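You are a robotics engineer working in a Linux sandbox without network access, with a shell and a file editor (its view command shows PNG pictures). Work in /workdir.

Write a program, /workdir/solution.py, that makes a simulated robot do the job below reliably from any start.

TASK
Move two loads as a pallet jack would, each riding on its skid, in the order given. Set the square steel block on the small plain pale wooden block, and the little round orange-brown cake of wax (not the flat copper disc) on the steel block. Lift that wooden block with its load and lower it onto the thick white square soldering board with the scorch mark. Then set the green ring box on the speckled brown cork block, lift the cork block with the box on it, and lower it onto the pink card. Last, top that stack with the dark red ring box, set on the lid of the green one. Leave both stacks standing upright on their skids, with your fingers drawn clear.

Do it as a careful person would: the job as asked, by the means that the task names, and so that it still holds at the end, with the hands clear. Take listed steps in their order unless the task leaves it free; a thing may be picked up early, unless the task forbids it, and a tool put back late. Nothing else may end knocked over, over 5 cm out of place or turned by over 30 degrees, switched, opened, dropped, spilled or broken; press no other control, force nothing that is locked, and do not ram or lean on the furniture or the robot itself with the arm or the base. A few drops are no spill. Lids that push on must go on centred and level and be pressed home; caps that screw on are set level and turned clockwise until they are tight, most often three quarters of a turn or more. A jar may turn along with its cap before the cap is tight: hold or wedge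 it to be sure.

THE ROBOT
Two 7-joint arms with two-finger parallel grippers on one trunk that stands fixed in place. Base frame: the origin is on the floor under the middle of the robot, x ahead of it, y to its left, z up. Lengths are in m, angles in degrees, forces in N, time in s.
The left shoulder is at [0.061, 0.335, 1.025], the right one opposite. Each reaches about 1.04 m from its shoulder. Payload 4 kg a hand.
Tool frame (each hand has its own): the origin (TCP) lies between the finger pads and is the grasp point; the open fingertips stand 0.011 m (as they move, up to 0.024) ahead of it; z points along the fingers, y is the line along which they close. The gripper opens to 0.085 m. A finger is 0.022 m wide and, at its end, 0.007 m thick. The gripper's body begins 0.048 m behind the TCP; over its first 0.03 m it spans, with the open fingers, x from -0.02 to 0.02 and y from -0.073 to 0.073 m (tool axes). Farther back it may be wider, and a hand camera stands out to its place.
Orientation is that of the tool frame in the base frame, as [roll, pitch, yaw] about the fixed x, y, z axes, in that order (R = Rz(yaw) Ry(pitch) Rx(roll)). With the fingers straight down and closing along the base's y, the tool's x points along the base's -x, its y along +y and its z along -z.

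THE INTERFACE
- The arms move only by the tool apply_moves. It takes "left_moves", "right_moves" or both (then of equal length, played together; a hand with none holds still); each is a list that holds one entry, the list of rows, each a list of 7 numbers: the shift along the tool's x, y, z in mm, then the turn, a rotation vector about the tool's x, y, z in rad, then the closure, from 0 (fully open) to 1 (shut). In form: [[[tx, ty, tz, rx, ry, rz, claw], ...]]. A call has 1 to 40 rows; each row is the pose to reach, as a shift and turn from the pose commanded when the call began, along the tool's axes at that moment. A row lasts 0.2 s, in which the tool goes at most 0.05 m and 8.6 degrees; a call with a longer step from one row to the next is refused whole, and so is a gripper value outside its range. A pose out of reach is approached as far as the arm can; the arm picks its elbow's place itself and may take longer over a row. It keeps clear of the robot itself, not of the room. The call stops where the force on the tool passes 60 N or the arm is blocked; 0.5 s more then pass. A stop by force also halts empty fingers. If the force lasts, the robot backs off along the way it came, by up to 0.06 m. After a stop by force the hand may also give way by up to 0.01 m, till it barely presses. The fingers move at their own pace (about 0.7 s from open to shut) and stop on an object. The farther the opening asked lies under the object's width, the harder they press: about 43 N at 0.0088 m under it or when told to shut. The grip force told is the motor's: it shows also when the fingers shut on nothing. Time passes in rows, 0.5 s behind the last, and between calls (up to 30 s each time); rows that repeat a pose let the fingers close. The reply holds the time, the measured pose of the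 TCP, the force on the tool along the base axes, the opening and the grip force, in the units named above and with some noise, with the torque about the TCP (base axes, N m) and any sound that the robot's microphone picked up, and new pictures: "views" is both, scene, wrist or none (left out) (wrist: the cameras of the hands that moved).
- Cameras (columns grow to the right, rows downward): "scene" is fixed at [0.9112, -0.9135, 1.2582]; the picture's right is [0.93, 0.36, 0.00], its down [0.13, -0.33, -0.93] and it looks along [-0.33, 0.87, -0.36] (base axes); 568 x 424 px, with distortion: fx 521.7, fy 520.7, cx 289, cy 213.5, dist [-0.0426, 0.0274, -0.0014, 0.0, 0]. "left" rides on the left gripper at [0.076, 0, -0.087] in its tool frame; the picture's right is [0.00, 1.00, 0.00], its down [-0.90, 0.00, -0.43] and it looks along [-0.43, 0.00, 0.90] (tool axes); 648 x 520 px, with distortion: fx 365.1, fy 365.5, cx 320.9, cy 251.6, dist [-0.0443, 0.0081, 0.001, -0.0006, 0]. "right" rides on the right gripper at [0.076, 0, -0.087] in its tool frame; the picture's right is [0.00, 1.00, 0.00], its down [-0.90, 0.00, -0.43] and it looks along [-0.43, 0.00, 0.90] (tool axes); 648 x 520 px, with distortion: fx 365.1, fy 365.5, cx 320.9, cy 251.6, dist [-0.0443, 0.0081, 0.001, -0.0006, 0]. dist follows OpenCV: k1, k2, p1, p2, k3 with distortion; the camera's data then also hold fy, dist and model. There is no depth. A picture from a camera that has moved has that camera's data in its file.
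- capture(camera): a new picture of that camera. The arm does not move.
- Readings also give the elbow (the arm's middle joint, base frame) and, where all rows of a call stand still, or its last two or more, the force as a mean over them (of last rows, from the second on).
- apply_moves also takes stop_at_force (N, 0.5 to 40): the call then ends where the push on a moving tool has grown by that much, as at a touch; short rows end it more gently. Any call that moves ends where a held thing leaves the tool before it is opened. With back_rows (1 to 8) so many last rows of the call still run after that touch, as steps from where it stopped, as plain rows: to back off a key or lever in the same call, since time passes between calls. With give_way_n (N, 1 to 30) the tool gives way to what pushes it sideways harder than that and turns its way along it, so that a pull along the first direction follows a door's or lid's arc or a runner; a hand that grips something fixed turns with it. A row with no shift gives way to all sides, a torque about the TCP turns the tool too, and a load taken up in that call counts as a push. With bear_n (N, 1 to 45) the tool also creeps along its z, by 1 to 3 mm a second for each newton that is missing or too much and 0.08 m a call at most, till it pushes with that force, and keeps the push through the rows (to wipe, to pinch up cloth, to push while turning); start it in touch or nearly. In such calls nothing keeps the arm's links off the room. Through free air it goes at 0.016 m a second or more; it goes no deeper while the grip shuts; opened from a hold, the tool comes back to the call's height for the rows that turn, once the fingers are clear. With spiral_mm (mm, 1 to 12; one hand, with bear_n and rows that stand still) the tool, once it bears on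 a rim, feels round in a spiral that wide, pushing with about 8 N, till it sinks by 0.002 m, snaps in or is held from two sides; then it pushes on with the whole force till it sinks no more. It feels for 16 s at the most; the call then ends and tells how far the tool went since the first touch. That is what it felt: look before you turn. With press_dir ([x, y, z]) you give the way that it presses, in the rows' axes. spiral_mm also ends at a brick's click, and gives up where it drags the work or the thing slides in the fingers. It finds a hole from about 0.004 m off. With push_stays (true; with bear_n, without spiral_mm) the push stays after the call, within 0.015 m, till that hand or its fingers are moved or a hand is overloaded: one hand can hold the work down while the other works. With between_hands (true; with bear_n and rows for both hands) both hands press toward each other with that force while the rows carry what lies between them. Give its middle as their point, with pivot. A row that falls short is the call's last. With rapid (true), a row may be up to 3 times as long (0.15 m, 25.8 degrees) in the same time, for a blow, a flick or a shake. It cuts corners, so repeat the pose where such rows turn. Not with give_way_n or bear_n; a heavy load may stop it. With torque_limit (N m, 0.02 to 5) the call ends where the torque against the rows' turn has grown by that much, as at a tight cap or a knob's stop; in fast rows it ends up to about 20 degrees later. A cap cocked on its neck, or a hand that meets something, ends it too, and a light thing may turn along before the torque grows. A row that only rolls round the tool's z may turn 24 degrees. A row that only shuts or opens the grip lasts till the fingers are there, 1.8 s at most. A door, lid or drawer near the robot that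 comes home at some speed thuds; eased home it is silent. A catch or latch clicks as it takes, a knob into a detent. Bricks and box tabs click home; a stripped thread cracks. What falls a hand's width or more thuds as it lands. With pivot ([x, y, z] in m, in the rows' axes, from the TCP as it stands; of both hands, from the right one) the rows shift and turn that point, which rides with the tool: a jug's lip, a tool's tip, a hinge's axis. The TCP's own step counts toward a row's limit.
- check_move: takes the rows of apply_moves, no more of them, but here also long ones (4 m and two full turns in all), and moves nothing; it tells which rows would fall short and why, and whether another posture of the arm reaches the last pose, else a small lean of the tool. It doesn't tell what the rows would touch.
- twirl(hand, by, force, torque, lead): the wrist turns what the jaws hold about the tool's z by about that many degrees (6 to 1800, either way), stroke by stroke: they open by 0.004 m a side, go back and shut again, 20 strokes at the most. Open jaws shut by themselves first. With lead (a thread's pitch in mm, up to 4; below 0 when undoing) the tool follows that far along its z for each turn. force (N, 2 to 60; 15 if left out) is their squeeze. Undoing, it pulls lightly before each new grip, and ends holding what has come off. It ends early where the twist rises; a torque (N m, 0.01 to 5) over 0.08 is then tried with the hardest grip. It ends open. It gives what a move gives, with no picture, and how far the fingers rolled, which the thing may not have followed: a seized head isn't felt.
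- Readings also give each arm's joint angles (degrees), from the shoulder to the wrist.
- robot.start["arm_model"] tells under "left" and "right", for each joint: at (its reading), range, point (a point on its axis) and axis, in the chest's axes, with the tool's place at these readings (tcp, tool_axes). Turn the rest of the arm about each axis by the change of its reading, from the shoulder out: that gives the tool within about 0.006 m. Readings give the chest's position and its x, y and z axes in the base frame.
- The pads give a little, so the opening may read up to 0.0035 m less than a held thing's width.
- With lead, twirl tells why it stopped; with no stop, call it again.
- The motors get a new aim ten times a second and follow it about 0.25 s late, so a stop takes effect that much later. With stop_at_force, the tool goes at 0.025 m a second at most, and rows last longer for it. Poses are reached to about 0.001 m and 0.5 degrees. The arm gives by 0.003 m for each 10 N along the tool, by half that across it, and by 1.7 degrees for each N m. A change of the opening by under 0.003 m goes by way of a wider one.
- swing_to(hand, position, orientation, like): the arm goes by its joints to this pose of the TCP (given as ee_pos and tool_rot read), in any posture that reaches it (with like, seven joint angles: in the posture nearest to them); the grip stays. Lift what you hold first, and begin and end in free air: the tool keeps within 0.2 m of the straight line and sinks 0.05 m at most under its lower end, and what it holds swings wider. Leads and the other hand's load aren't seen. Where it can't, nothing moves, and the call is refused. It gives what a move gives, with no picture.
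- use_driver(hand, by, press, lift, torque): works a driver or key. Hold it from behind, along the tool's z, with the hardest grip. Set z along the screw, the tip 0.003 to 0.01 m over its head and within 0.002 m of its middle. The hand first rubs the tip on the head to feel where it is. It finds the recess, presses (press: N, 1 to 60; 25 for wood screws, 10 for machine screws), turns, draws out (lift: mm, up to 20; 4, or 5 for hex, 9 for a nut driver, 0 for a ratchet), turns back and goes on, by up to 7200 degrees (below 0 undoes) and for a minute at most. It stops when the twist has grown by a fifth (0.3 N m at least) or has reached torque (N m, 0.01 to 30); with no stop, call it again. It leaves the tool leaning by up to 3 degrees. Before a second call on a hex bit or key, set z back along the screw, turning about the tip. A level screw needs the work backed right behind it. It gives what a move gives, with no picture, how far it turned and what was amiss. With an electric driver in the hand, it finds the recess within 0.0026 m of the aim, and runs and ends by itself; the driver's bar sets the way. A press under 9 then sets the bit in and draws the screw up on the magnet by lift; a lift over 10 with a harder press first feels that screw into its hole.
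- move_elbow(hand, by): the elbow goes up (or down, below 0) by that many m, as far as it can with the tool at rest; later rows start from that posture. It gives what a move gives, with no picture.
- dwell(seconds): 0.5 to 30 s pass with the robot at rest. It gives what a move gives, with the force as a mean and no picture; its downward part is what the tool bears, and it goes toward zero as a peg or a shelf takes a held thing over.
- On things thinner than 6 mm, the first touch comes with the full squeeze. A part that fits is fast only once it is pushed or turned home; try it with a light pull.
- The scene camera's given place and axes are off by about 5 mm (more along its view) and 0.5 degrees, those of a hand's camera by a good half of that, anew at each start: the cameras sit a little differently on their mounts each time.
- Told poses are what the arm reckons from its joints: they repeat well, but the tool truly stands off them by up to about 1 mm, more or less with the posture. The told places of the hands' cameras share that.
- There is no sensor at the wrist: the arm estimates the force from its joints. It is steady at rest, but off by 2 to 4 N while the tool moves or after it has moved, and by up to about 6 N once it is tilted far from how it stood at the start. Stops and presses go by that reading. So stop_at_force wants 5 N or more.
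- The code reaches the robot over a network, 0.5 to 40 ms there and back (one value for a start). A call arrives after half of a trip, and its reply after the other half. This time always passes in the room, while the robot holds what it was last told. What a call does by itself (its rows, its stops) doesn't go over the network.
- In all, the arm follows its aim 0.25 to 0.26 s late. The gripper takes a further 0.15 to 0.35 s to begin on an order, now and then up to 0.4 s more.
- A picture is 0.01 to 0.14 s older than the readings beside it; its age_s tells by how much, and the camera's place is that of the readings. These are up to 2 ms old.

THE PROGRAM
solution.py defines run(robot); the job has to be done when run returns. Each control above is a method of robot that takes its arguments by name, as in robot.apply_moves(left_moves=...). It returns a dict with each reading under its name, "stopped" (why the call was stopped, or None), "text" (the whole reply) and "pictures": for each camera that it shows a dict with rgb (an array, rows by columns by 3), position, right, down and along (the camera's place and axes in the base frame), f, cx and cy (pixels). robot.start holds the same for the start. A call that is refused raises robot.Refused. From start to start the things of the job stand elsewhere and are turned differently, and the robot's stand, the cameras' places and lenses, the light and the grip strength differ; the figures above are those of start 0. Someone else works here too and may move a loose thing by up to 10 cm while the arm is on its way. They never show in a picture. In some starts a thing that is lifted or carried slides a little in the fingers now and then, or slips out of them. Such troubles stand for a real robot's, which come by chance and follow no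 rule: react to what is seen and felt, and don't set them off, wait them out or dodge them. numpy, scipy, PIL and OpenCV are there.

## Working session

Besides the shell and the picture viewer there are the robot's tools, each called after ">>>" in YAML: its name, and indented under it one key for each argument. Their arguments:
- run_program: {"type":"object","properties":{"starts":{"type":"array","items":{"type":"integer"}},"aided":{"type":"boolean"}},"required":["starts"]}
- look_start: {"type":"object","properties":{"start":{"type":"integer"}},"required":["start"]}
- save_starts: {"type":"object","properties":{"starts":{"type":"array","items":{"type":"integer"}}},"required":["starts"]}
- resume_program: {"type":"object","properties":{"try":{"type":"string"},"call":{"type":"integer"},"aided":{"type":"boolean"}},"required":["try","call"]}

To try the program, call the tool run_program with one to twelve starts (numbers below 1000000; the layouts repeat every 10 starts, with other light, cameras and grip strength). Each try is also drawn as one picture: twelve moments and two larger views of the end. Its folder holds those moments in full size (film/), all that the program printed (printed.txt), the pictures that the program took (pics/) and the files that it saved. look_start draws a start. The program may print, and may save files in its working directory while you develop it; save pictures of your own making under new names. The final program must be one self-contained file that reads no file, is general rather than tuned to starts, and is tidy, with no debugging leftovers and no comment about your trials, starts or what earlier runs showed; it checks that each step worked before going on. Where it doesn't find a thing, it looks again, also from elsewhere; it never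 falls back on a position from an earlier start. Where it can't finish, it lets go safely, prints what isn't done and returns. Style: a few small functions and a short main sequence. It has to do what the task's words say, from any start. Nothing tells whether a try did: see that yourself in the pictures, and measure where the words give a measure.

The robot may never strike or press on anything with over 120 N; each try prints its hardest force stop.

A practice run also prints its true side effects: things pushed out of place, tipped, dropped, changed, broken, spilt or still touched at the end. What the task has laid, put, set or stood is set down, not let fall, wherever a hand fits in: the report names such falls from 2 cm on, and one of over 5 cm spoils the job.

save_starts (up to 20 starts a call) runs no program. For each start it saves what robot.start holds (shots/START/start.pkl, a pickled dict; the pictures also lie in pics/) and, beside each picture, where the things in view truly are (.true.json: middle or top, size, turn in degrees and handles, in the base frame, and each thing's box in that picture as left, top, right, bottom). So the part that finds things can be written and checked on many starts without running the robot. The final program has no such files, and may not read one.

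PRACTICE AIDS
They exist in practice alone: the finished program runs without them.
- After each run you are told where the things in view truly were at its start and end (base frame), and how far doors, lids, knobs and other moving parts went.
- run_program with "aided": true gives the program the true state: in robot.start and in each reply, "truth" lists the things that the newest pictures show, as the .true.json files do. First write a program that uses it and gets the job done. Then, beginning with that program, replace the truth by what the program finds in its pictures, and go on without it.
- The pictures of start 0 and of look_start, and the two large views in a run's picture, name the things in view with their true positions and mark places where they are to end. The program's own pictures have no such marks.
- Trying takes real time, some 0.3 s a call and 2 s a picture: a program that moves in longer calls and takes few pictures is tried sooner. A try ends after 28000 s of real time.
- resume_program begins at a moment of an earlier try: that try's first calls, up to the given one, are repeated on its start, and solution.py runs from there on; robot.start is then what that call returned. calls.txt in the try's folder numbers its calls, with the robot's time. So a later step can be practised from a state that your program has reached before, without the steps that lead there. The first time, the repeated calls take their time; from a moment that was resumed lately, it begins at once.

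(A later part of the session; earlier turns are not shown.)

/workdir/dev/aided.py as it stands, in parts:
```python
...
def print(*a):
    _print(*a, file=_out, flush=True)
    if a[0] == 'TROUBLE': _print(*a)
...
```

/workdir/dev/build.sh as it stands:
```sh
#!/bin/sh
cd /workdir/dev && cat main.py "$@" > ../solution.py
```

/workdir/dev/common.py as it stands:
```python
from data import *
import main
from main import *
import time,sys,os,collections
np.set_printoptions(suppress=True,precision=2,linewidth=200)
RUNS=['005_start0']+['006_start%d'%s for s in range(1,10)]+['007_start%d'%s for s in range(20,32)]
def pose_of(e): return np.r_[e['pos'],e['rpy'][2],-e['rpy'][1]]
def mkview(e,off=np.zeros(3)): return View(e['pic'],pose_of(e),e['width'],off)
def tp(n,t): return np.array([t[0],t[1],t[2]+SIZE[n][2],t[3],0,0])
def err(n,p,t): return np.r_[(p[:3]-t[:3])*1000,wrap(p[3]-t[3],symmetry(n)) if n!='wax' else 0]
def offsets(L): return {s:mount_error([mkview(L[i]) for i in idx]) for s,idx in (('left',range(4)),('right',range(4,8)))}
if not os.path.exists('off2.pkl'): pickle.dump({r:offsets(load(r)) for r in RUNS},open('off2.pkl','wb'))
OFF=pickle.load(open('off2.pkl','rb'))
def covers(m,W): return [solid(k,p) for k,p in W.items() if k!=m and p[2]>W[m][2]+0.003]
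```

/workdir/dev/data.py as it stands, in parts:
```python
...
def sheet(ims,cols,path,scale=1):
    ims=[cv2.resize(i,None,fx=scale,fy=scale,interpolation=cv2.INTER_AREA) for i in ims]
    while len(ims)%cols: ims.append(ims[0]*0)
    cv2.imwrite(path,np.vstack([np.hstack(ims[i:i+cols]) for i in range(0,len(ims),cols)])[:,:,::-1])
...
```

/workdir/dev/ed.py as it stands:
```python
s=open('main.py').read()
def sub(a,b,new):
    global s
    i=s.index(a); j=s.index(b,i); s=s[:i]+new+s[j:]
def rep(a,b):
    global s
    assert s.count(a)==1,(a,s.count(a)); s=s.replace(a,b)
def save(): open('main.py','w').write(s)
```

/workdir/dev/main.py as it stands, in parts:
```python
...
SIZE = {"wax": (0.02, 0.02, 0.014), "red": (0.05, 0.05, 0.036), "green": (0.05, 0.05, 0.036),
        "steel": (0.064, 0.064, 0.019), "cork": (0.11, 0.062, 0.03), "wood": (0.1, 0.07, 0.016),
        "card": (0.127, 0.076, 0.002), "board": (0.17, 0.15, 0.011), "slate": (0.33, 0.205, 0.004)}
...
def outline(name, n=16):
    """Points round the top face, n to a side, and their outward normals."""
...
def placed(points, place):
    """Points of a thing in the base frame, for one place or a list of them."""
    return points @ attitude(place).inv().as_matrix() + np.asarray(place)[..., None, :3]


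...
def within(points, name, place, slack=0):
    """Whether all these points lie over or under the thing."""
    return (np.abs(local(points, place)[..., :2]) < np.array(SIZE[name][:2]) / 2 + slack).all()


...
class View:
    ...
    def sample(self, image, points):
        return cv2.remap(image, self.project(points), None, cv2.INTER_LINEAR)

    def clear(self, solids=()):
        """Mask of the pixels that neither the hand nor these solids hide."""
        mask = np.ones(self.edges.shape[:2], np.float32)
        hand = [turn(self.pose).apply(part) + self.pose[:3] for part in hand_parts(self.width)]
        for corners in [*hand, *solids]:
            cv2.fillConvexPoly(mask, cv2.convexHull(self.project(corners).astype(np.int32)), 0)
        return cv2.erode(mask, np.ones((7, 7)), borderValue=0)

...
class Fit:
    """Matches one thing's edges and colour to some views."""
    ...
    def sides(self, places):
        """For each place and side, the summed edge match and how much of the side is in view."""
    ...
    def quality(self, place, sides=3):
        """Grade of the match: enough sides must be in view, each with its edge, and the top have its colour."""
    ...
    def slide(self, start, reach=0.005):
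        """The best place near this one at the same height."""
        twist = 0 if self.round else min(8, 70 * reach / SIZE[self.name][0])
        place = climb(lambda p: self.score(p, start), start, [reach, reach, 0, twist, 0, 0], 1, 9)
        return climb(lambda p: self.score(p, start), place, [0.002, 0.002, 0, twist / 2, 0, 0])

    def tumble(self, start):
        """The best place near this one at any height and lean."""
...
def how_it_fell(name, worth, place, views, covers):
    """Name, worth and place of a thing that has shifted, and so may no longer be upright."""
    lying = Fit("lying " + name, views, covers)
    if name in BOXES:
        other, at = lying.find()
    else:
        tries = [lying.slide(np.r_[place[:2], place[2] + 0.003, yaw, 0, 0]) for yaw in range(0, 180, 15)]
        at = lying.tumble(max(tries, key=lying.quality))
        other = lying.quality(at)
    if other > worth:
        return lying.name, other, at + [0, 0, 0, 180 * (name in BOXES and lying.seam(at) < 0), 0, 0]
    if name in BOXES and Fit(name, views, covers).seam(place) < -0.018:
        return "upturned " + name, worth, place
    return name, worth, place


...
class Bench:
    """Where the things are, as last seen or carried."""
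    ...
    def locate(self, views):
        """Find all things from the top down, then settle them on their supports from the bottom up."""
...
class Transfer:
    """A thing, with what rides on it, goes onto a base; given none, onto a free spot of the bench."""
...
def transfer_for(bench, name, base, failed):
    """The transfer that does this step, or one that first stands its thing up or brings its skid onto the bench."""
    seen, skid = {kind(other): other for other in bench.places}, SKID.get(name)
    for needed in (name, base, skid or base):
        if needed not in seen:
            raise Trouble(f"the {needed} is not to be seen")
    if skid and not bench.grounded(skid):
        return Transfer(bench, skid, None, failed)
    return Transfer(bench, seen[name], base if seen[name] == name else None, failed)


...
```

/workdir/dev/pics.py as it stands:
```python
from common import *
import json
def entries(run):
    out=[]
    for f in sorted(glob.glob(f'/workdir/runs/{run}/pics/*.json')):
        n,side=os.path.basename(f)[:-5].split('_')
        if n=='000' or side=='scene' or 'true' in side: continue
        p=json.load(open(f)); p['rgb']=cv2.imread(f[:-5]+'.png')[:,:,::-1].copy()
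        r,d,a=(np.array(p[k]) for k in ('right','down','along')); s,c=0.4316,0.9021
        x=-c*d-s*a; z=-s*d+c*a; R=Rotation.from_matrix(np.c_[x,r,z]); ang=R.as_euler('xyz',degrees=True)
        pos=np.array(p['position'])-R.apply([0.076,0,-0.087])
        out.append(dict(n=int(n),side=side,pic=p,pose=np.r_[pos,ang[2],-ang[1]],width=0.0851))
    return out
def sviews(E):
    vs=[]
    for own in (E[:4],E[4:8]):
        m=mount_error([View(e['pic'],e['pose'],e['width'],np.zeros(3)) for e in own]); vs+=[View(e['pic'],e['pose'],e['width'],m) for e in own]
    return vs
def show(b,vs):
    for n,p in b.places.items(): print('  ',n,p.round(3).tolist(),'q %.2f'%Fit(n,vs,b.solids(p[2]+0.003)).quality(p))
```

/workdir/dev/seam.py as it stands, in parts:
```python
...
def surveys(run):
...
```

View /workdir/dev/a.png

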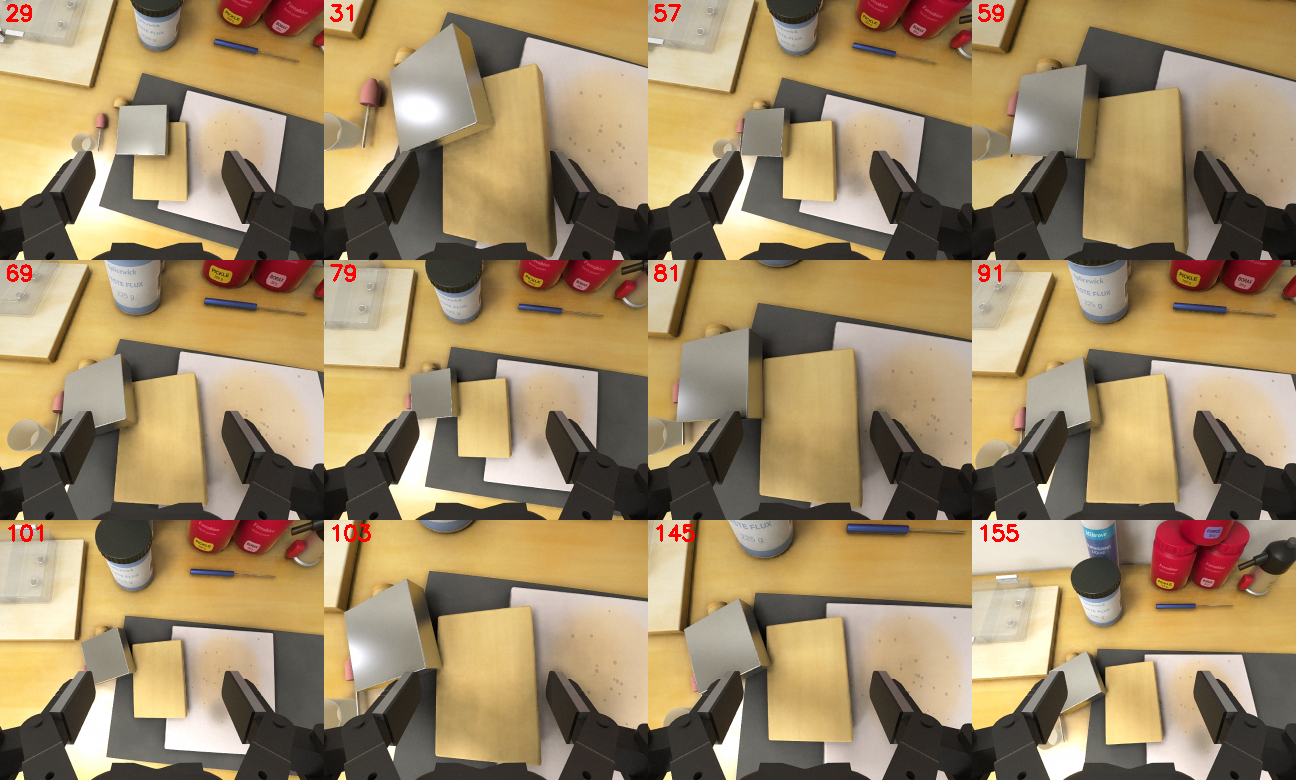

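```bash
cd /workdir/dev && cat > e3.py <<'EOF'
from ed import *
rep('''        return Transfer(bench, skid, None, failed)
''','''        in_the_way = within(bench.places[seen[name]], skid, bench.places[skid], SIZE[name][0] / 2 + 0.025)
        return Transfer(bench, seen[name] if in_the_way else skid, None, failed)
''')
save()
EOF
python e3.py
cat > t10.py <<'EOF'
from seam import *
runs=RUNS[:14]+sorted(os.path.basename(d) for d in glob.glob('/workdir/runs/010*'))
for run in runs[int(sys.argv[1])::2]:
  for i,vs,W,tilt,E in surveys(run):
    for n in ('wax',):
        if n not in W or tilt.get(n,0)>45: continue
        cov=covers(n,W); f=Fit(n,vs,cov); p=f.slide(W[n]); q=f.quality(p)
        lying = Fit("lying " + n, vs, cov)
        tries = [lying.slide(np.r_[p[:2], p[2] + 0.003, yaw, 0, 0]) for yaw in range(0, 180, 15)]
        b=max(tries, key=lying.quality); at = lying.tumble(b)
        print(run,i,n,p[:3].round(3),'q %.2f lyingflat %.2f tumbled %.2f'%(q,lying.quality(b),lying.quality(at)),at[4:].round(0),flush=True)
EOF
(OMP_NUM_THREADS=1 timeout 500 python t10.py 0 > t9_0.txt 2>&1 &  OMP_NUM_THREADS=1 timeout 500 python t10.py 1 > t9_1.txt 2>&1; wait); cat t9_?.txt
```

```text
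005_start0 0 wax [0.82 0.19 0.87] q 0.76 lyingflat 0.34 tumbled 0.46 [  9. -14.]
006_start2 0 wax [0.5  0.25 0.87] q 0.85 lyingflat 0.35 tumbled 0.46 [-11.  -5.]
006_start4 0 wax [0.63 0.25 0.87] q 0.86 lyingflat 0.31 tumbled 0.46 [ 39. -11.]
006_start6 0 wax [0.75 0.3  0.87] q 0.77 lyingflat 0.30 tumbled 0.36 [-7.  2.]
006_start8 0 wax [0.84 0.36 0.87] q 0.60 lyingflat 0.42 tumbled 0.46 [ 2. -6.]
007_start20 0 wax [0.82 0.2  0.87] q 0.69 lyingflat 0.33 tumbled 0.34 [3. 0.]
007_start22 0 wax [0.5  0.25 0.87] q 0.84 lyingflat 0.36 tumbled 0.49 [-11.  -5.]
010_start42 0 wax [0.5  0.25 0.87] q 0.79 lyingflat 0.29 tumbled 0.31 [-20.  -2.]
010_start42 17 wax [0.49 0.25 0.87] q 0.73 lyingflat 0.35 tumbled 0.36 [0. 1.]
010_start42 52 wax [ 0.75 -0.01  0.92] q 0.91 lyingflat 0.39 tumbled 0.31 [24. 39.]
010_start44 0 wax [0.63 0.25 0.87] q 0.89 lyingflat 0.31 tumbled 0.37 [ -3. -10.]
010_start44 40 wax [ 0.8  -0.11  0.92] q 0.83 lyingflat 0.56 tumbled 0.68 [11. -0.]
010_start46 0 wax [0.75 0.3  0.87] q 0.77 lyingflat 0.36 tumbled 0.35 [ 1. -1.]
010_start46 25 wax [ 0.75 -0.01  0.92] q 1.12 lyingflat 0.53 tumbled 0.55 [ 2. -1.]
010_start46 50 wax [ 0.75 -0.01  0.92] q 1.24 lyingflat 0.43 tumbled 0.63 [ 16. -19.]
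010_start48 0 wax [0.84 0.36 0.87] q 0.71 lyingflat 0.50 tumbled 0.50 [ 3. -0.]
010_start48 10 wax [0.84 0.36 0.87] q 0.69 lyingflat 0.43 tumbled 0.43 [ 2. -2.]
010_start48 50 wax [ 0.8  -0.07  0.92] q 1.18 lyingflat 0.54 tumbled 0.68 [17. 29.]
006_start1 0 wax [0.83 0.12 0.87] q 0.68 lyingflat 0.42 tumbled 0.46 [ 1. -4.]
006_start3 0 wax [0.71 0.37 0.87] q 0.94 lyingflat 0.45 tumbled 0.47 [ 2. -2.]
006_start5 0 wax [0.71 0.34 0.87] q 0.89 lyingflat 0.42 tumbled 0.43 [ 2. -5.]
006_start7 0 wax [0.66 0.12 0.87] q 0.70 lyingflat 0.45 tumbled 0.54 [ 2. -5.]
006_start9 0 wax [0.87 0.14 0.87] q 0.60 lyingflat 0.38 tumbled 0.39 [ 2. -1.]
007_start21 0 wax [0.82 0.12 0.87] q 0.51 lyingflat 0.37 tumbled 0.38 [ 2. -1.]
007_start23 0 wax [0.71 0.37 0.87] q 0.93 lyingflat 0.48 tumbled 0.47 [ 2. -2.]
010_start43 0 wax [0.71 0.37 0.87] q 0.81 lyingflat 0.42 tumbled 0.46 [ 4. -8.]
010_start43 32 wax [ 0.8  -0.06  0.92] q 0.98 lyingflat 0.50 tumbled 0.52 [1. 0.]
010_start43 51 wax [ 0.8  -0.06  0.92] q 0.97 lyingflat 0.53 tumbled 0.52 [12. 32.]
010_start45 0 wax [0.71 0.34 0.87] q 0.73 lyingflat 0.43 tumbled 0.43 [1. 0.]
010_start45 10 wax [0.71 0.34 0.87] q 0.78 lyingflat 0.35 tumbled 0.37 [-1. -2.]
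010_start45 50 wax [ 0.8  -0.06  0.92] q 0.97 lyingflat 0.56 tumbled 0.65 [16. 32.]
010_start47 0 wax [0.66 0.12 0.87] q 0.70 lyingflat 0.39 tumbled 0.40 [-2. -0.]
010_start47 40 wax [ 0.75 -0.06  0.92] q 1.02 lyingflat 0.47 tumbled 0.52 [ 7. 11.]
010_start49 0 wax [0.87 0.14 0.87] q 0.58 lyingflat 0.38 tumbled 0.39 [ 3. -4.]
010_start49 40 wax [ 0.85 -0.12  0.92] q 0.77 lyingflat 0.66 tumbled 0.72 [ 6. 17.]
```

```bash
cd /workdir/dev && sed -i 's/    if other > worth:/    if other > worth + 0.05:/' main.py && ./build.sh && cmp main.py ../solution.py && awk 'length>120' main.py; cat > verify.py <<'EOF'
import sys,re,glob
print('use the run reply')
EOF
rm verify.py
```

```text
(no output)
```

>>> run_program:
  starts: [100,101,102,103,104,105,106,107,108,109]

```text
start 100: the program ran to its end; ended at 340 s after 184 calls; force stops 0; side effects: none; picture: runs/015_start100/film.png
truly, at the start (base frame, m): steel bench block middle [0.587, 0.345, 0.862], turned 95.0 degrees; wooden block middle [0.591, 0.185, 0.861], turned -126.0 degrees; beeswax cake middle [0.822, 0.195, 0.86], turned -64.0 degrees; steel bench block top [0.587, 0.345, 0.872], turned 87.0 degrees; soldering board top [0.801, -0.065, 0.868], turned -90.0 degrees; ring box middle [0.6, -0.149, 0.865], turned 140.0 degrees; sanding block middle [0.599, 0.03, 0.868], turned 23.0 degrees; index card middle [0.78, -0.305, 0.854], turned -3.0 degrees; ring box middle [0.615, -0.457, 0.865], turned 159.0 degrees; green ring box lid middle [0.6, -0.149, 0.885], turned to -0.0 degrees (shut 0.0, open 95.0); small cup middle [0.786, 0.132, 0.866], turned -90.0 degrees; copper blank middle [0.62, -0.41, 0.854], turned -90.0 degrees; red ring box lid middle [0.615, -0.457,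 0.885], turned to -0.0 degrees (shut 0.0, open 95.0)
truly, at the end (base frame, m): steel bench block middle [0.803, -0.063, 0.893], turned -4.0 degrees; wooden block middle [0.803, -0.063, 0.876], turned 176.0 degrees; beeswax cake middle [0.802, -0.063, 0.91], turned -127.0 degrees; steel bench block top [0.803, -0.063, 0.903], turned -12.0 degrees; soldering board top [0.801, -0.065, 0.868], turned -90.0 degrees; ring box middle [0.782, -0.303, 0.897], turned 86.0 degrees; sanding block middle [0.779, -0.304, 0.87], turned -2.0 degrees; index card middle [0.78, -0.305, 0.854], turned -3.0 degrees; ring box middle [0.778, -0.302, 0.933], turned 86.0 degrees; green ring box lid middle [0.782, -0.303, 0.917], turned to -0.0 degrees (shut 0.0, open 95.0); copper blank middle [0.62, -0.41, 0.854], turned -90.0 degrees; red ring box lid middle [0.778, -0.302, 0.953], turned to -0.0 degrees (shut 0.0, open 95.0); copper tongs middle [0.591, -0.645, 0.858], turned -90.0 degrees; tongs leg middle [0.61, -0.639, 0.858], turned to -0.0 degrees (shut 0.0, open 10.0); quench bowl middle [0.81, -0.44, 0.878], turned -90.0 degrees
truly, parts that move: green ring box lid turns from 0 (shut) to 95 (open) degrees: -0 at the start, -0 to -0 on the way, -0 at the end; red ring box lid turns from 0 (shut) to 95 (open) degrees: -0 at the start, -0 to 34.6 on the way, -0 at the end; tongs leg turns from 0 (shut) to 10 (open) degrees: -0 at the start, -0 to -0 on the way, -0 at the end; findings box catch turns from 0 (shut) to 80 (open) degrees: -0 at the start, -0 to -0 on the way, -0 at the end; igniter button slides from 0 (shut) to 5 (open) mm: -0 at the start, -0 to -0 on the way, -0 at the end; findings box lid turns from 0 (shut) to 100 (open) degrees: -0 at the start, -0 to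 -0 on the way, -0 at the end
Looking again: the left hand did not arrive: stopped in row 7 (left hand): the held thing left the tool; the commanded pose is now the measured one.
Both stacks stand in place.

start 101: the program ran to its end; ended at 331 s after 170 calls; force stops 0; side effects: none; picture: runs/015_start101/film.png
truly, at the start (base frame, m): steel bench block middle [0.542, 0.421, 0.862], turned 130.0 degrees; wooden block middle [0.671, 0.286, 0.861], turned -16.0 degrees; beeswax cake middle [0.825, 0.117, 0.86], turned -161.0 degrees; steel bench block top [0.542, 0.421, 0.872], turned 122.0 degrees; soldering board top [0.751, -0.065, 0.868], turned -90.0 degrees; ring box middle [0.653, -0.371, 0.865], turned 14.0 degrees; sanding block middle [0.53, 0.128, 0.868], turned 82.0 degrees; index card middle [0.553, -0.13, 0.854], turned -26.0 degrees; ring box middle [0.641, -0.508, 0.865], turned 85.0 degrees; green ring box lid middle [0.653, -0.371, 0.885], turned to -0.0 degrees (shut 0.0, open 95.0); copper blank middle [0.57, -0.41, 0.854], turned -90.0 degrees; small cup middle [0.736, 0.132, 0.866], turned -90.0 degrees; polishing point middle [0.759, 0.1, 0.86], turned -82.0 degrees; slate tile middle [0.742, -0.078, 0.855], turned -96.0 degrees; soldering board middle [0.751, -0.065, 0.862], turned -94.0 degrees
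truly, at the end (base frame, m): steel bench block middle [0.752, -0.064, 0.893], turned 86.0 degrees; wooden block middle [0.752, -0.064, 0.876], turned -4.0 degrees; beeswax cake middle [0.752, -0.064, 0.91], turned -151.0 degrees; steel bench block top [0.752, -0.064, 0.903], turned 78.0 degrees; soldering board top [0.751, -0.065, 0.868], turned -90.0 degrees; ring box middle [0.553, -0.129, 0.897], turned 153.0 degrees; sanding block middle [0.554, -0.13, 0.87], turned 153.0 degrees; index card middle [0.553, -0.13, 0.854], turned -26.0 degrees; ring box middle [0.554, -0.129, 0.933], turned 62.0 degrees; green ring box lid middle [0.553, -0.129, 0.917], turned to -0.0 degrees (shut 0.0, open 95.0); copper blank middle [0.57, -0.41, 0.854], turned -90.0 degrees; red ring box lid middle [0.554, -0.129, 0.953], turned to 0.0 degrees (shut 0.0, open 95.0); copper tongs middle [0.541, -0.645, 0.858], turned -90.0 degrees; tongs leg middle [0.56, -0.639, 0.858], turned to -0.0 degrees (shut 0.0, open 10.0); quench bowl middle [0.76, -0.44, 0.878], turned -90.0 degrees; bottle cap middle [0.7, -0.705, 0.979], turned -90.0 degrees
truly, parts that move: green ring box lid turns from 0 (shut) to 95 (open) degrees: -0 at the start, -0 to -0 on the way, -0 at the end; red ring box lid turns from 0 (shut) to 95 (open) degrees: -0 at the start, -0 to -0 on the way, 0 at the end; tongs leg turns from 0 (shut) to 10 (open) degrees: -0 at the start, -0 to -0 on the way, -0 at the end; findings box catch turns from 0 (shut) to 80 (open) degrees: -0 at the start, -0 to -0 on the way, -0 at the end; igniter button slides from 0 (shut) to 5 (open) mm: -0 at the start, -0 to -0 on the way, -0 at the end; findings box lid turns from 0 (shut) to 100 (open) degrees: -0 at the start, -0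 to -0 on the way, -0 at the end
Looking again: the steel is not as it should be.
Both stacks stand in place.

start 102: the program ran to its end; ended at 275 s after 146 calls; force stops 0; side effects: none; picture: runs/015_start102/film.png
truly, at the start (base frame, m): steel bench block middle [0.505, 0.395, 0.862], turned -87.0 degrees; wooden block middle [0.604, 0.352, 0.861], turned -103.0 degrees; beeswax cake middle [0.498, 0.246, 0.86], turned 128.0 degrees; steel bench block top [0.505, 0.395, 0.872], turned -95.0 degrees; soldering board top [0.751, -0.015, 0.868], turned -90.0 degrees; ring box middle [0.577, -0.274, 0.865], turned 155.0 degrees; sanding block middle [0.54, 0.036, 0.868], turned -12.0 degrees; index card middle [0.639, -0.435, 0.854], turned 90.0 degrees; ring box middle [0.548, -0.444, 0.865], turned -126.0 degrees; green ring box lid middle [0.577, -0.274, 0.885], turned to -0.0 degrees (shut 0.0, open 95.0); copper blank middle [0.57, -0.36, 0.854], turned -90.0 degrees; red ring box lid middle [0.548, -0.444, 0.885], turned to -0.0 degrees (shut 0.0, open 95.0); small cup middle [0.736, 0.182, 0.866], turned -90.0 degrees; polishing point middle [0.759, 0.15, 0.86], turned -82.0 degrees
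truly, at the end (base frame, m): steel bench block middle [0.75, -0.01, 0.893], turned 176.0 degrees; wooden block middle [0.748, -0.012, 0.876], turned 176.0 degrees; beeswax cake middle [0.751, -0.009, 0.91], turned 49.0 degrees; steel bench block top [0.75, -0.01, 0.903], turned 168.0 degrees; soldering board top [0.751, -0.015, 0.868], turned -90.0 degrees; ring box middle [0.64, -0.435, 0.897], turned 90.0 degrees; sanding block middle [0.638, -0.434, 0.87], turned -90.0 degrees; index card middle [0.639, -0.435, 0.854], turned 90.0 degrees; ring box middle [0.642, -0.433, 0.933], turned -90.0 degrees; green ring box lid middle [0.64, -0.435, 0.917], turned to -0.0 degrees (shut 0.0, open 95.0); red ring box lid middle [0.642, -0.433, 0.953], turned to -0.0 degrees (shut 0.0, open 95.0); copper blank middle [0.57, -0.36, 0.854], turned -90.0 degrees; copper tongs middle [0.541, -0.595, 0.858], turned -90.0 degrees; tongs leg middle [0.56, -0.589, 0.858], turned to -0.0 degrees (shut 0.0, open 10.0); bottle cap middle [0.7, -0.655, 0.979], turned -90.0 degrees; cleaning solution bottle middle [0.7, -0.655, 0.918], turned -90.0 degrees
truly, parts that move: green ring box lid turns from 0 (shut) to 95 (open) degrees: -0 at the start, -0 to -0 on the way, -0 at the end; red ring box lid turns from 0 (shut) to 95 (open) degrees: -0 at the start, -0 to -0 on the way, -0 at the end; tongs leg turns from 0 (shut) to 10 (open) degrees: -0 at the start, -0 to -0 on the way, -0 at the end; findings box catch turns from 0 (shut) to 80 (open) degrees: -0 at the start, -0 to -0 on the way, -0 at the end; gas slider slides from 0 (shut) to 8 (open) mm: 0 at the start, 0 to 0 on the way, 0 at the end
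Both stacks stand in place.

start 103: the program ran to its end; ended at 281 s after 148 calls; force stops 0; side effects: none; picture: runs/015_start103/film.png
truly, at the start (base frame, m): steel bench block middle [0.574, 0.343, 0.862], turned -47.0 degrees; wooden block middle [0.679, 0.151, 0.861], turned -83.0 degrees; beeswax cake middle [0.707, 0.368, 0.86], turned 177.0 degrees; steel bench block top [0.574, 0.343, 0.872], turned -55.0 degrees; soldering board top [0.801, -0.065, 0.868], turned -90.0 degrees; ring box middle [0.622, -0.185, 0.865], turned -111.0 degrees; sanding block middle [0.577, 0.021, 0.868], turned 77.0 degrees; index card middle [0.71, -0.29, 0.854], turned 0.0 degrees; ring box middle [0.615, -0.339, 0.865], turned -12.0 degrees; green ring box lid middle [0.622, -0.185, 0.885], turned to -0.0 degrees (shut 0.0, open 95.0); red ring box lid middle [0.615, -0.339, 0.885], turned to -0.0 degrees (shut 0.0, open 95.0); copper blank middle [0.62, -0.41, 0.854], turned -90.0 degrees
truly, at the end (base frame, m): steel bench block middle [0.8, -0.064, 0.893], turned -4.0 degrees; wooden block middle [0.803, -0.064, 0.876], turned -4.0 degrees; beeswax cake middle [0.8, -0.064, 0.91], turned -118.0 degrees; steel bench block top [0.8, -0.064, 0.903], turned -12.0 degrees; ring box middle [0.708, -0.289, 0.897], turned -180.0 degrees; sanding block middle [0.706, -0.289, 0.87], turned 0.0 degrees; index card middle [0.71, -0.29, 0.854], turned 0.0 degrees; ring box middle [0.707, -0.289, 0.933], turned -90.0 degrees; green ring box lid middle [0.708, -0.289, 0.917], turned to -0.0 degrees (shut 0.0, open 95.0); copper blank middle [0.62, -0.41, 0.854], turned -90.0 degrees; red ring box lid middle [0.707, -0.289, 0.953], turned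 to -0.0 degrees (shut 0.0, open 95.0); copper tongs middle [0.591, -0.645, 0.858], turned -90.0 degrees; tongs leg middle [0.61, -0.639, 0.858], turned to -0.0 degrees (shut 0.0, open 10.0); bottle cap middle [0.75, -0.705, 0.979], turned -90.0 degrees; quench bowl middle [0.81, -0.44, 0.878], turned -90.0 degrees; cleaning solution bottle middle [0.75, -0.705, 0.918], turned -90.0 degrees
truly, parts that move: green ring box lid turns from 0 (shut) to 95 (open) degrees: -0 at the start, -0 to -0 on the way, -0 at the end; red ring box lid turns from 0 (shut) to 95 (open) degrees: -0 at the start, -0 to -0 on the way, -0 at the end; tongs leg turns from 0 (shut) to 10 (open) degrees: -0 at the start, -0 to -0 on the way, -0 at the end; findings box catch turns from 0 (shut) to 80 (open) degrees: -0 at the start, -0 to -0 on the way, -0 at the end; findings box lid turns from 0 (shut) to 100 (open) degrees: -0 at the start, -0 to -0 on the way, -0 at the end; igniter button slides from 0 (shut) to 5 (open) mm: -0 at the start, -0 to -0 on the way, -0 at the end
Both stacks stand in place.

start 104: the program ran to its end; ended at 276 s after 147 calls; force stops 0; side effects: none; picture: runs/015_start104/film.png
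truly, at the start (base frame, m): steel bench block middle [0.722, 0.441, 0.862], turned 94.0 degrees; wooden block middle [0.717, 0.24, 0.861], turned -117.0 degrees; beeswax cake middle [0.634, 0.248, 0.86], turned 2.0 degrees; steel bench block top [0.722, 0.441, 0.872], turned 86.0 degrees; soldering board top [0.801, -0.115, 0.868], turned -90.0 degrees; ring box middle [0.556, -0.189, 0.865], turned -68.0 degrees; sanding block middle [0.588, -0.092, 0.868], turned -172.0 degrees; index card middle [0.692, -0.338, 0.854], turned -172.0 degrees; ring box middle [0.684, -0.447, 0.865], turned 114.0 degrees; green ring box lid middle [0.556, -0.189, 0.885], turned to -0.0 degrees (shut 0.0, open 95.0); copper blank middle [0.62, -0.46, 0.854], turned -90.0 degrees; red ring box lid middle [0.684, -0.447, 0.885], turned to -0.0 degrees (shut 0.0, open 95.0); small cup middle [0.786, 0.082, 0.866], turned -90.0 degrees
truly, at the end (base frame, m): steel bench block middle [0.8, -0.115, 0.893], turned -4.0 degrees; wooden block middle [0.799, -0.114, 0.876], turned 175.0 degrees; beeswax cake middle [0.799, -0.115, 0.91], turned -63.0 degrees; steel bench block top [0.8, -0.115, 0.903], turned -12.0 degrees; soldering board top [0.801, -0.115, 0.868], turned -90.0 degrees; ring box middle [0.69, -0.338, 0.897], turned -83.0 degrees; sanding block middle [0.69, -0.339, 0.87], turned -173.0 degrees; index card middle [0.692, -0.338, 0.854], turned -172.0 degrees; ring box middle [0.691, -0.337, 0.933], turned 97.0 degrees; green ring box lid middle [0.69, -0.338, 0.917], turned to -0.0 degrees (shut 0.0, open 95.0); red ring box lid middle [0.691, -0.337, 0.953], turned to -0.0 degrees (shut 0.0, open 95.0); copper blank middle [0.62, -0.46, 0.854], turned -90.0 degrees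; copper tongs middle [0.591, -0.695, 0.858], turned -90.0 degrees; tongs leg middle [0.61, -0.689, 0.858], turned to -0.0 degrees (shut 0.0, open 10.0); quench bowl middle [0.81, -0.49, 0.878], turned -90.0 degrees; bottle cap middle [0.75, -0.755, 0.979], turned -90.0 degrees
truly, parts that move: green ring box lid turns from 0 (shut) to 95 (open) degrees: -0 at the start, -0 to -0 on the way, -0 at the end; red ring box lid turns from 0 (shut) to 95 (open) degrees: -0 at the start, -0 to -0 on the way, -0 at the end; tongs leg turns from 0 (shut) to 10 (open) degrees: -0 at the start, -0 to -0 on the way, -0 at the end; findings box catch turns from 0 (shut) to 80 (open) degrees: -0 at the start, -0 to -0 on the way, -0 at the end; findings box lid turns from 0 (shut) to 100 (open) degrees: -0 at the start, -0 to -0 on the way, -0 at the end; igniter button slides from 0 (shut) to 5 (open) mm: -0 at the start, -0 to -0 on the way, -0 at the end; gas slider slides from 0 (shut) to 8 (open) mm: 0 at the start, 0 to 0 on the way, 0 at the end
Both stacks stand in place.

start 105: the program ran to its end; ended at 449 s after 220 calls; force stops 0; side effects: none; picture: runs/015_start105/film.png
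truly, at the start (base frame, m): steel bench block middle [0.799, 0.216, 0.862], turned 154.0 degrees; wooden block middle [0.631, 0.184, 0.861], turned 43.0 degrees; beeswax cake middle [0.71, 0.338, 0.86], turned 163.0 degrees; steel bench block top [0.799, 0.216, 0.872], turned 146.0 degrees; soldering board top [0.801, -0.065, 0.868], turned -90.0 degrees; ring box middle [0.613, -0.218, 0.865], turned -75.0 degrees; sanding block middle [0.591, -0.113, 0.868], turned 93.0 degrees; index card middle [0.767, -0.328, 0.854], turned -3.0 degrees; ring box middle [0.557, -0.499, 0.865], turned -76.0 degrees; green ring box lid middle [0.613, -0.218, 0.885], turned to -0.0 degrees (shut 0.0, open 95.0); copper blank middle [0.62, -0.41, 0.854], turned -90.0 degrees; red ring box lid middle [0.557, -0.499, 0.885], turned to -0.0 degrees (shut 0.0, open 95.0)
truly, at the end (base frame, m): steel bench block middle [0.802, -0.063, 0.893], turned 85.0 degrees; wooden block middle [0.8, -0.064, 0.876], turned -5.0 degrees; beeswax cake middle [0.803, -0.064, 0.91], turned 113.0 degrees; steel bench block top [0.802, -0.063, 0.903], turned 77.0 degrees; soldering board top [0.801, -0.065, 0.868], turned -90.0 degrees; ring box middle [0.591, -0.112, 0.895], turned 4.0 degrees; sanding block middle [0.591, -0.113, 0.868], turned 93.0 degrees; index card middle [0.767, -0.328, 0.854], turned -3.0 degrees; ring box middle [0.591, -0.108, 0.93], turned -86.0 degrees; green ring box lid middle [0.591, -0.112, 0.915], turned to -0.0 degrees (shut 0.0, open 95.0); copper blank middle [0.62, -0.41, 0.854], turned -90.0 degrees; copper tongs middle [0.591, -0.645, 0.858], turned -90.0 degrees; tongs leg middle [0.61, -0.639, 0.858], turned to -0.0 degrees (shut 0.0, open 10.0);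 bottle cap middle [0.75, -0.705, 0.979], turned -90.0 degrees; red ring box lid middle [0.591, -0.108, 0.95], turned to -0.0 degrees (shut 0.0, open 95.0); quench bowl middle [0.81, -0.44, 0.878], turned -90.0 degrees
truly, parts that move: green ring box lid turns from 0 (shut) to 95 (open) degrees: -0 at the start, -0 to -0 on the way, -0 at the end; red ring box lid turns from 0 (shut) to 95 (open) degrees: -0 at the start, -0 to -0 on the way, -0 at the end; tongs leg turns from 0 (shut) to 10 (open) degrees: -0 at the start, -0 to -0 on the way, -0 at the end; findings box catch turns from 0 (shut) to 80 (open) degrees: -0 at the start, -0 to -0 on the way, -0 at the end; findings box lid turns from 0 (shut) to 100 (open) degrees: -0 at the start, -0 to -0 on the way, -0 at the end; igniter button slides from 0 (shut) to 5 (open) mm: -0 at the start, -0 to -0 on the way, -0 at the end
Looking again: the way down is not as it should be for the wood.
Looking again: the red is not as it should be.
Looking again: the red is not as it should be.
Both stacks stand in place.

start 106: the program ran to its end; ended at 279 s after 149 calls; force stops 0; side effects: none; picture: runs/015_start106/film.png
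truly, at the start (base frame, m): steel bench block middle [0.695, 0.39, 0.862], turned -141.0 degrees; wooden block middle [0.652, 0.225, 0.861], turned 89.0 degrees; beeswax cake middle [0.751, 0.303, 0.86], turned 29.0 degrees; steel bench block top [0.695, 0.39, 0.872], turned -149.0 degrees; soldering board top [0.751, -0.015, 0.868], turned -90.0 degrees; ring box middle [0.519, -0.352, 0.865], turned 65.0 degrees; sanding block middle [0.564, 0.005, 0.868], turned -68.0 degrees; index card middle [0.561, -0.128, 0.856], turned -166.0 degrees; ring box middle [0.653, -0.328, 0.865], turned 153.0 degrees; green ring box lid middle [0.519, -0.352, 0.885], turned to -0.0 degrees (shut 0.0, open 95.0); copper blank middle [0.57, -0.36, 0.854], turned -90.0 degrees; red ring box lid middle [0.653, -0.328, 0.885], turned to -0.0 degrees (shut 0.0, open 95.0); slate tile middle [0.742, -0.028, 0.855], turned -96.0 degrees; soldering board middle [0.751, -0.015, 0.862], turned -94.0 degrees
truly, at the end (base frame, m): steel bench block middle [0.751, -0.014, 0.893], turned -94.0 degrees; wooden block middle [0.754, -0.014, 0.876], turned 176.0 degrees; beeswax cake middle [0.751, -0.013, 0.91], turned 115.0 degrees; steel bench block top [0.751, -0.014, 0.903], turned -102.0 degrees; soldering board top [0.751, -0.015, 0.868], turned -90.0 degrees; ring box middle [0.562, -0.126, 0.898], turned 13.0 degrees; sanding block middle [0.559, -0.128, 0.871], turned -167.0 degrees; index card middle [0.56, -0.128, 0.856], turned -169.0 degrees; ring box middle [0.56, -0.125, 0.934], turned -168.0 degrees; green ring box lid middle [0.562, -0.126, 0.918], turned to -0.0 degrees (shut 0.0, open 95.0); copper blank middle [0.57, -0.36, 0.854], turned -90.0 degrees; copper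 tongs middle [0.541, -0.595, 0.858], turned -90.0 degrees; tongs leg middle [0.56, -0.589, 0.858], turned to -0.0 degrees (shut 0.0, open 10.0); bottle cap middle [0.7, -0.655, 0.979], turned -90.0 degrees; cleaning solution bottle middle [0.7, -0.655, 0.918], turned -90.0 degrees; quench bowl middle [0.76, -0.39, 0.878], turned -90.0 degrees
truly, parts that move: green ring box lid turns from 0 (shut) to 95 (open) degrees: -0 at the start, -0 to 13.6 on the way, -0 at the end; red ring box lid turns from 0 (shut) to 95 (open) degrees: -0 at the start, -0 to -0 on the way, -0 at the end; tongs leg turns from 0 (shut) to 10 (open) degrees: -0 at the start, -0 to -0 on the way, -0 at the end; findings box catch turns from 0 (shut) to 80 (open) degrees: -0 at the start, -0 to -0 on the way, -0 at the end; findings box lid turns from 0 (shut) to 100 (open) degrees: -0 at the start, -0 to -0 on the way, -0 at the end
Both stacks stand in place.

start 107: the program ran to its end; ended at 255 s after 133 calls; force stops 0; side effects: none; picture: runs/015_start107/film.png
truly, at the start (base frame, m): steel bench block middle [0.523, 0.316, 0.862], turned -170.0 degrees; wooden block middle [0.665, 0.284, 0.861], turned 37.0 degrees; beeswax cake middle [0.655, 0.117, 0.86], turned -17.0 degrees; steel bench block top [0.523, 0.316, 0.872], turned -178.0 degrees; soldering board top [0.751, -0.065, 0.868], turned -90.0 degrees; ring box middle [0.583, -0.007, 0.865], turned -88.0 degrees; sanding block middle [0.544, 0.098, 0.868], turned -152.0 degrees; index card middle [0.651, -0.293, 0.856], turned -160.0 degrees; ring box middle [0.523, -0.095, 0.865], turned 165.0 degrees; green ring box lid middle [0.583, -0.007, 0.885], turned to -0.0 degrees (shut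 0.0, open 95.0); red ring box lid middle [0.523, -0.095, 0.885], turned to -0.0 degrees (shut 0.0, open 95.0); small cup middle [0.736, 0.132, 0.866], turned -90.0 degrees; copper blank middle [0.57, -0.41, 0.854], turned -90.0 degrees; polishing point middle [0.759, 0.1, 0.86], turned -82.0 degrees; slate tile middle [0.742, -0.078, 0.855], turned -96.0 degrees; soldering board middle [0.751, -0.065, 0.862], turned -94.0 degrees
truly, at the end (base frame, m): steel bench block middle [0.75, -0.064, 0.893], turned 177.0 degrees; wooden block middle [0.75, -0.066, 0.876], turned -4.0 degrees; beeswax cake middle [0.751, -0.063, 0.91], turned -50.0 degrees; steel bench block top [0.75, -0.064, 0.903], turned 169.0 degrees; soldering board top [0.751, -0.065, 0.868], turned -90.0 degrees; ring box middle [0.544, 0.101, 0.895], turned -62.0 degrees; sanding block middle [0.544, 0.098, 0.868], turned -152.0 degrees; index card middle [0.651, -0.293, 0.856], turned -160.0 degrees; ring box middle [0.545, 0.099, 0.93], turned 118.0 degrees; green ring box lid middle [0.544, 0.101, 0.915], turned to -0.0 degrees (shut 0.0, open 95.0); copper blank middle [0.57, -0.41, 0.854], turned -90.0 degrees; copper tongs middle [0.541, -0.645, 0.858], turned -90.0 degrees; tongs leg middle [0.56, -0.639, 0.858], turned to -0.0 degrees (shut 0.0, open 10.0); bottle cap middle [0.7, -0.705, 0.979], turned -90.0 degrees; quench bowl middle [0.76, -0.44, 0.878], turned -90.0 degrees; cleaning solution bottle middle [0.7, -0.705, 0.918], turned -90.0 degrees
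truly, parts that move: green ring box lid turns from 0 (shut) to 95 (open) degrees: -0 at the start, -0 to -0 on the way, -0 at the end; red ring box lid turns from 0 (shut) to 95 (open) degrees: -0 at the start, -0 to -0 on the way, -0 at the end; findings box catch turns from 0 (shut) to 80 (open) degrees: -0 at the start, -0 to -0 on the way, -0 at the end; findings box lid turns from 0 (shut) to 100 (open) degrees: -0 at the start, -0 to -0 on the way, -0 at the end; igniter button slides from 0 (shut) to 5 (open) mm: -0 at the start, -0 to -0 on the way, -0 at the end; tongs leg turns from 0 (shut) to 10 (open) degrees: -0 at the start, -0 to -0 on the way, -0 at the end
Both stacks stand in place.

start 108: the program ran to its end; ended at 329 s after 176 calls; force stops 0; side effects: none; picture: runs/015_start108/film.png
truly, at the start (base frame, m): steel bench block middle [0.603, 0.445, 0.862], turned -157.0 degrees; wooden block middle [0.67, 0.184, 0.861], turned -110.0 degrees; beeswax cake middle [0.839, 0.364, 0.86], turned 81.0 degrees; steel bench block top [0.603, 0.445, 0.872], turned -165.0 degrees; soldering board top [0.801, -0.065, 0.868], turned -90.0 degrees; ring box middle [0.551, -0.133, 0.865], turned -85.0 degrees; sanding block middle [0.594, -0.015, 0.868], turned 87.0 degrees; index card middle [0.628, -0.492, 0.854], turned 177.0 degrees; ring box middle [0.632, -0.196, 0.865], turned -125.0 degrees; green ring box lid middle [0.551, -0.133, 0.885], turned to -0.0 degrees (shut 0.0, open 95.0); red ring box lid middle [0.632, -0.196, 0.885], turned to -0.0 degrees (shut 0.0, open 95.0); copper blank middle [0.62, -0.41, 0.854], turned -90.0 degrees
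truly, at the end (base frame, m): steel bench block middle [0.8, -0.062, 0.893], turned 87.0 degrees; wooden block middle [0.798, -0.064, 0.876], turned 176.0 degrees; beeswax cake middle [0.8, -0.062, 0.91], turned 4.0 degrees; steel bench block top [0.8, -0.062, 0.903], turned 79.0 degrees; soldering board top [0.801, -0.065, 0.868], turned -90.0 degrees; ring box middle [0.629, -0.494, 0.897], turned 177.0 degrees; sanding block middle [0.626, -0.492, 0.87], turned -3.0 degrees; index card middle [0.628, -0.492, 0.854], turned 177.0 degrees; ring box middle [0.628, -0.494, 0.933], turned -93.0 degrees; green ring box lid middle [0.629, -0.494, 0.917], turned to -0.0 degrees (shut 0.0, open 95.0); red ring box lid middle [0.628, -0.494, 0.953], turned to -0.0 degrees (shut 0.0, open 95.0); copper blank middle [0.62, -0.41, 0.854], turned -90.0 degrees; copper tongs middle [0.591, -0.645, 0.858], turned -90.0 degrees; tongs leg middle [0.61, -0.639, 0.858], turned to -0.0 degrees (shut 0.0, open 10.0); quench bowl middle [0.81, -0.44, 0.878], turned -90.0 degrees; bottle cap middle [0.75, -0.705, 0.979], turned -90.0 degrees
truly, parts that move: green ring box lid turns from 0 (shut) to 95 (open) degrees: -0 at the start, -0 to -0 on the way, -0 at the end; red ring box lid turns from 0 (shut) to 95 (open) degrees: -0 at the start, -0 to -0 on the way, -0 at the end; tongs leg turns from 0 (shut) to 10 (open) degrees: -0 at the start, -0 to -0 on the way, -0 at the end; findings box catch turns from 0 (shut) to 80 (open) degrees: -0 at the start, -0 to -0 on the way, -0 at the end; igniter button slides from 0 (shut) to 5 (open) mm: -0 at the start, -0 to -0 on the way, -0 at the end; findings box lid turns from 0 (shut) to 100 (open) degrees: -0 at the start, -0 to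 -0 on the way, -0 at the end
Looking again: the steel is not in the fingers.
Both stacks stand in place.

start 109: the program ran to its end; ended at 285 s after 150 calls; force stops 0; side effects: none; picture: runs/015_start109/film.png
truly, at the start (base frame, m): steel bench block middle [0.794, 0.258, 0.862], turned 165.0 degrees; wooden block middle [0.627, 0.065, 0.861], turned 54.0 degrees; beeswax cake middle [0.87, 0.139, 0.86], turned -133.0 degrees; steel bench block top [0.794, 0.258, 0.872], turned 157.0 degrees; soldering board top [0.851, -0.115, 0.868], turned -90.0 degrees; ring box middle [0.603, -0.192, 0.865], turned 74.0 degrees; sanding block middle [0.628, -0.047, 0.868], turned 175.0 degrees; index card middle [0.829, -0.348, 0.856], turned -29.0 degrees; ring box middle [0.678, -0.376, 0.865], turned 9.0 degrees; green ring box lid middle [0.603, -0.192, 0.885], turned to -0.0 degrees (shut 0.0, open 95.0); red ring box lid middle [0.678, -0.376, 0.885], turned to -0.0 degrees (shut 0.0, open 95.0); slate tile middle [0.842, -0.128, 0.855], turned -96.0 degrees
truly, at the end (base frame, m): steel bench block middle [0.848, -0.113, 0.893], turned 86.0 degrees; wooden block middle [0.85, -0.114, 0.876], turned -3.0 degrees; beeswax cake middle [0.848, -0.113, 0.91], turned 163.0 degrees; steel bench block top [0.848, -0.113, 0.903], turned 78.0 degrees; soldering board top [0.851, -0.115, 0.868], turned -90.0 degrees; ring box middle [0.831, -0.347, 0.898], turned 62.0 degrees; sanding block middle [0.832, -0.349, 0.871], turned 152.0 degrees; index card middle [0.83, -0.349, 0.856], turned -25.0 degrees; ring box middle [0.832, -0.348, 0.934], turned -29.0 degrees; green ring box lid middle [0.831, -0.348, 0.918], turned to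 -0.0 degrees (shut 0.0, open 95.0); copper blank middle [0.67, -0.46, 0.854], turned -90.0 degrees; red ring box lid middle [0.832, -0.348, 0.954], turned to -0.0 degrees (shut 0.0, open 95.0); copper tongs middle [0.641, -0.695, 0.858], turned -90.0 degrees; tongs leg middle [0.66, -0.689, 0.858], turned to -0.0 degrees (shut 0.0, open 10.0); quench bowl middle [0.86, -0.49, 0.878], turned -90.0 degrees; bottle cap middle [0.8, -0.755, 0.979], turned -90.0 degrees
truly, parts that move: green ring box lid turns from 0 (shut) to 95 (open) degrees: -0 at the start, -0 to -0 on the way, -0 at the end; red ring box lid turns from 0 (shut) to 95 (open) degrees: -0 at the start, -0 to -0 on the way, -0 at the end; tongs leg turns from 0 (shut) to 10 (open) degrees: -0 at the start, -0 to -0 on the way, -0 at the end; findings box catch turns from 0 (shut) to 80 (open) degrees: -0 at the start, -0 to -0 on the way, -0 at the end; findings box lid turns from 0 (shut) to 100 (open) degrees: -0 at the start, -0 to -0 on the way, -0 at the end; igniter button slides from 0 (shut) to 5 (open) mm: -0 at the start, -0 to -0 on the way, -0 at the end
Both stacks stand in place.
```

```bash
cd /workdir/dev && cat > t11.py <<'EOF'
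from pics import *
ims=[]
for run,card in (('015_start105',[0.767,-0.328,0.855,-3,0,0]),('015_start107',[0.651,-0.293,0.857,-160,0,0])):
    E=entries(run); vs=sviews(E[:8]); b=Bench(); b.locate(vs); print(run); show(b,vs)
    f=Fit('card',vs); p=f.slide(np.array(card,float)); print(' true card',p,f.quality(p), f.sides(p[None]))
    face=placed(outline('card')[0]*0.7,p[None])
    for v in vs:
        c=v.sample(v.clear(),face)[0]
        if c.mean()>.5: print('   hsv',np.median(v.sample(v.colours,face)[0][c>0.5],0))
    ims+=[E[i]['pic']['rgb'] for i in (4,5,6)]
sheet(ims,3,'a.png',0.7)
EOF
python t11.py
```

```text
015_start105
   wax [0.712, 0.34, 0.867, 0.0, 0.0, 0.0] q 0.68
   red [0.558, -0.498, 0.889, 13.952, 0.0, 0.0] q 0.53
   green [0.614, -0.217, 0.889, 14.135, 0.0, 0.0] q 0.55
   steel [0.8, 0.218, 0.872, 63.993, 0.0, 0.0] q 0.59
   cork [0.592, -0.112, 0.885, 93.268, 0.0, 0.0] q 0.53
   wood [0.632, 0.186, 0.869, 42.631, 0.0, 0.0] q 0.63
   card [0.592, -0.112, 0.855, 92.965, 0.0, 0.0] q 0.29
   board [0.802, -0.065, 0.868, 175.887, 0.0, 0.0] q 0.42
   slate [0.793, -0.078, 0.857, 84.395, 0.0, 0.0] q 0.70
 true card [ 0.77 -0.33  0.85 -3.52  0.    0.  ] 0.007386039895573792 [array([[1.72, 2.66, 3.06, 2.84]]), array([[2.  , 3.25, 4.  , 3.37]])]
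   hsv [-19.07   0.37   0.38   0.01]
   hsv [-17.35   0.37   0.41   0.01]
   hsv [-18.13   0.36   0.4    0.01]
   hsv [-18.53   0.36   0.42   0.01]
015_start107
   wax [0.654, 0.119, 0.867, -0.127, 0.0, 0.0] q 0.61
   red [0.523, -0.095, 0.889, 74.791, 0.0, 0.0] q 0.42
   green [0.583, -0.005, 0.889, 1.591, 0.0, 0.0] q 0.51
   steel [0.522, 0.318, 0.872, 10.446, 0.0, 0.0] q 0.59
   cork [0.543, 0.101, 0.883, 27.912, 0.0, 0.0] q 0.53
   wood [0.663, 0.286, 0.869, 36.75, 0.0, 0.0] q 0.60
   card [0.652, -0.293, 0.855, 19.812, 0.0, 0.0] q 0.63
   board [0.75, -0.065, 0.868, 176.045, 0.0, 0.0] q 0.60
   slate [0.742, -0.078, 0.857, 84.553, 0.0, 0.0] q 0.50
 true card [   0.65   -0.29    0.86 -160.09    0.      0.  ] 0.7524325788317519 [array([[2.4 , 3.28, 3.22, 2.32]]), array([[2.81, 3.88, 4.  , 3.21]])]
   hsv [-25.63   0.32   0.84   0.01]
   hsv [-24.23   0.33   0.8    0.01]
   hsv [-26.02   0.3    0.89   0.01]
   hsv [-26.02   0.31   0.86   0.01]
```

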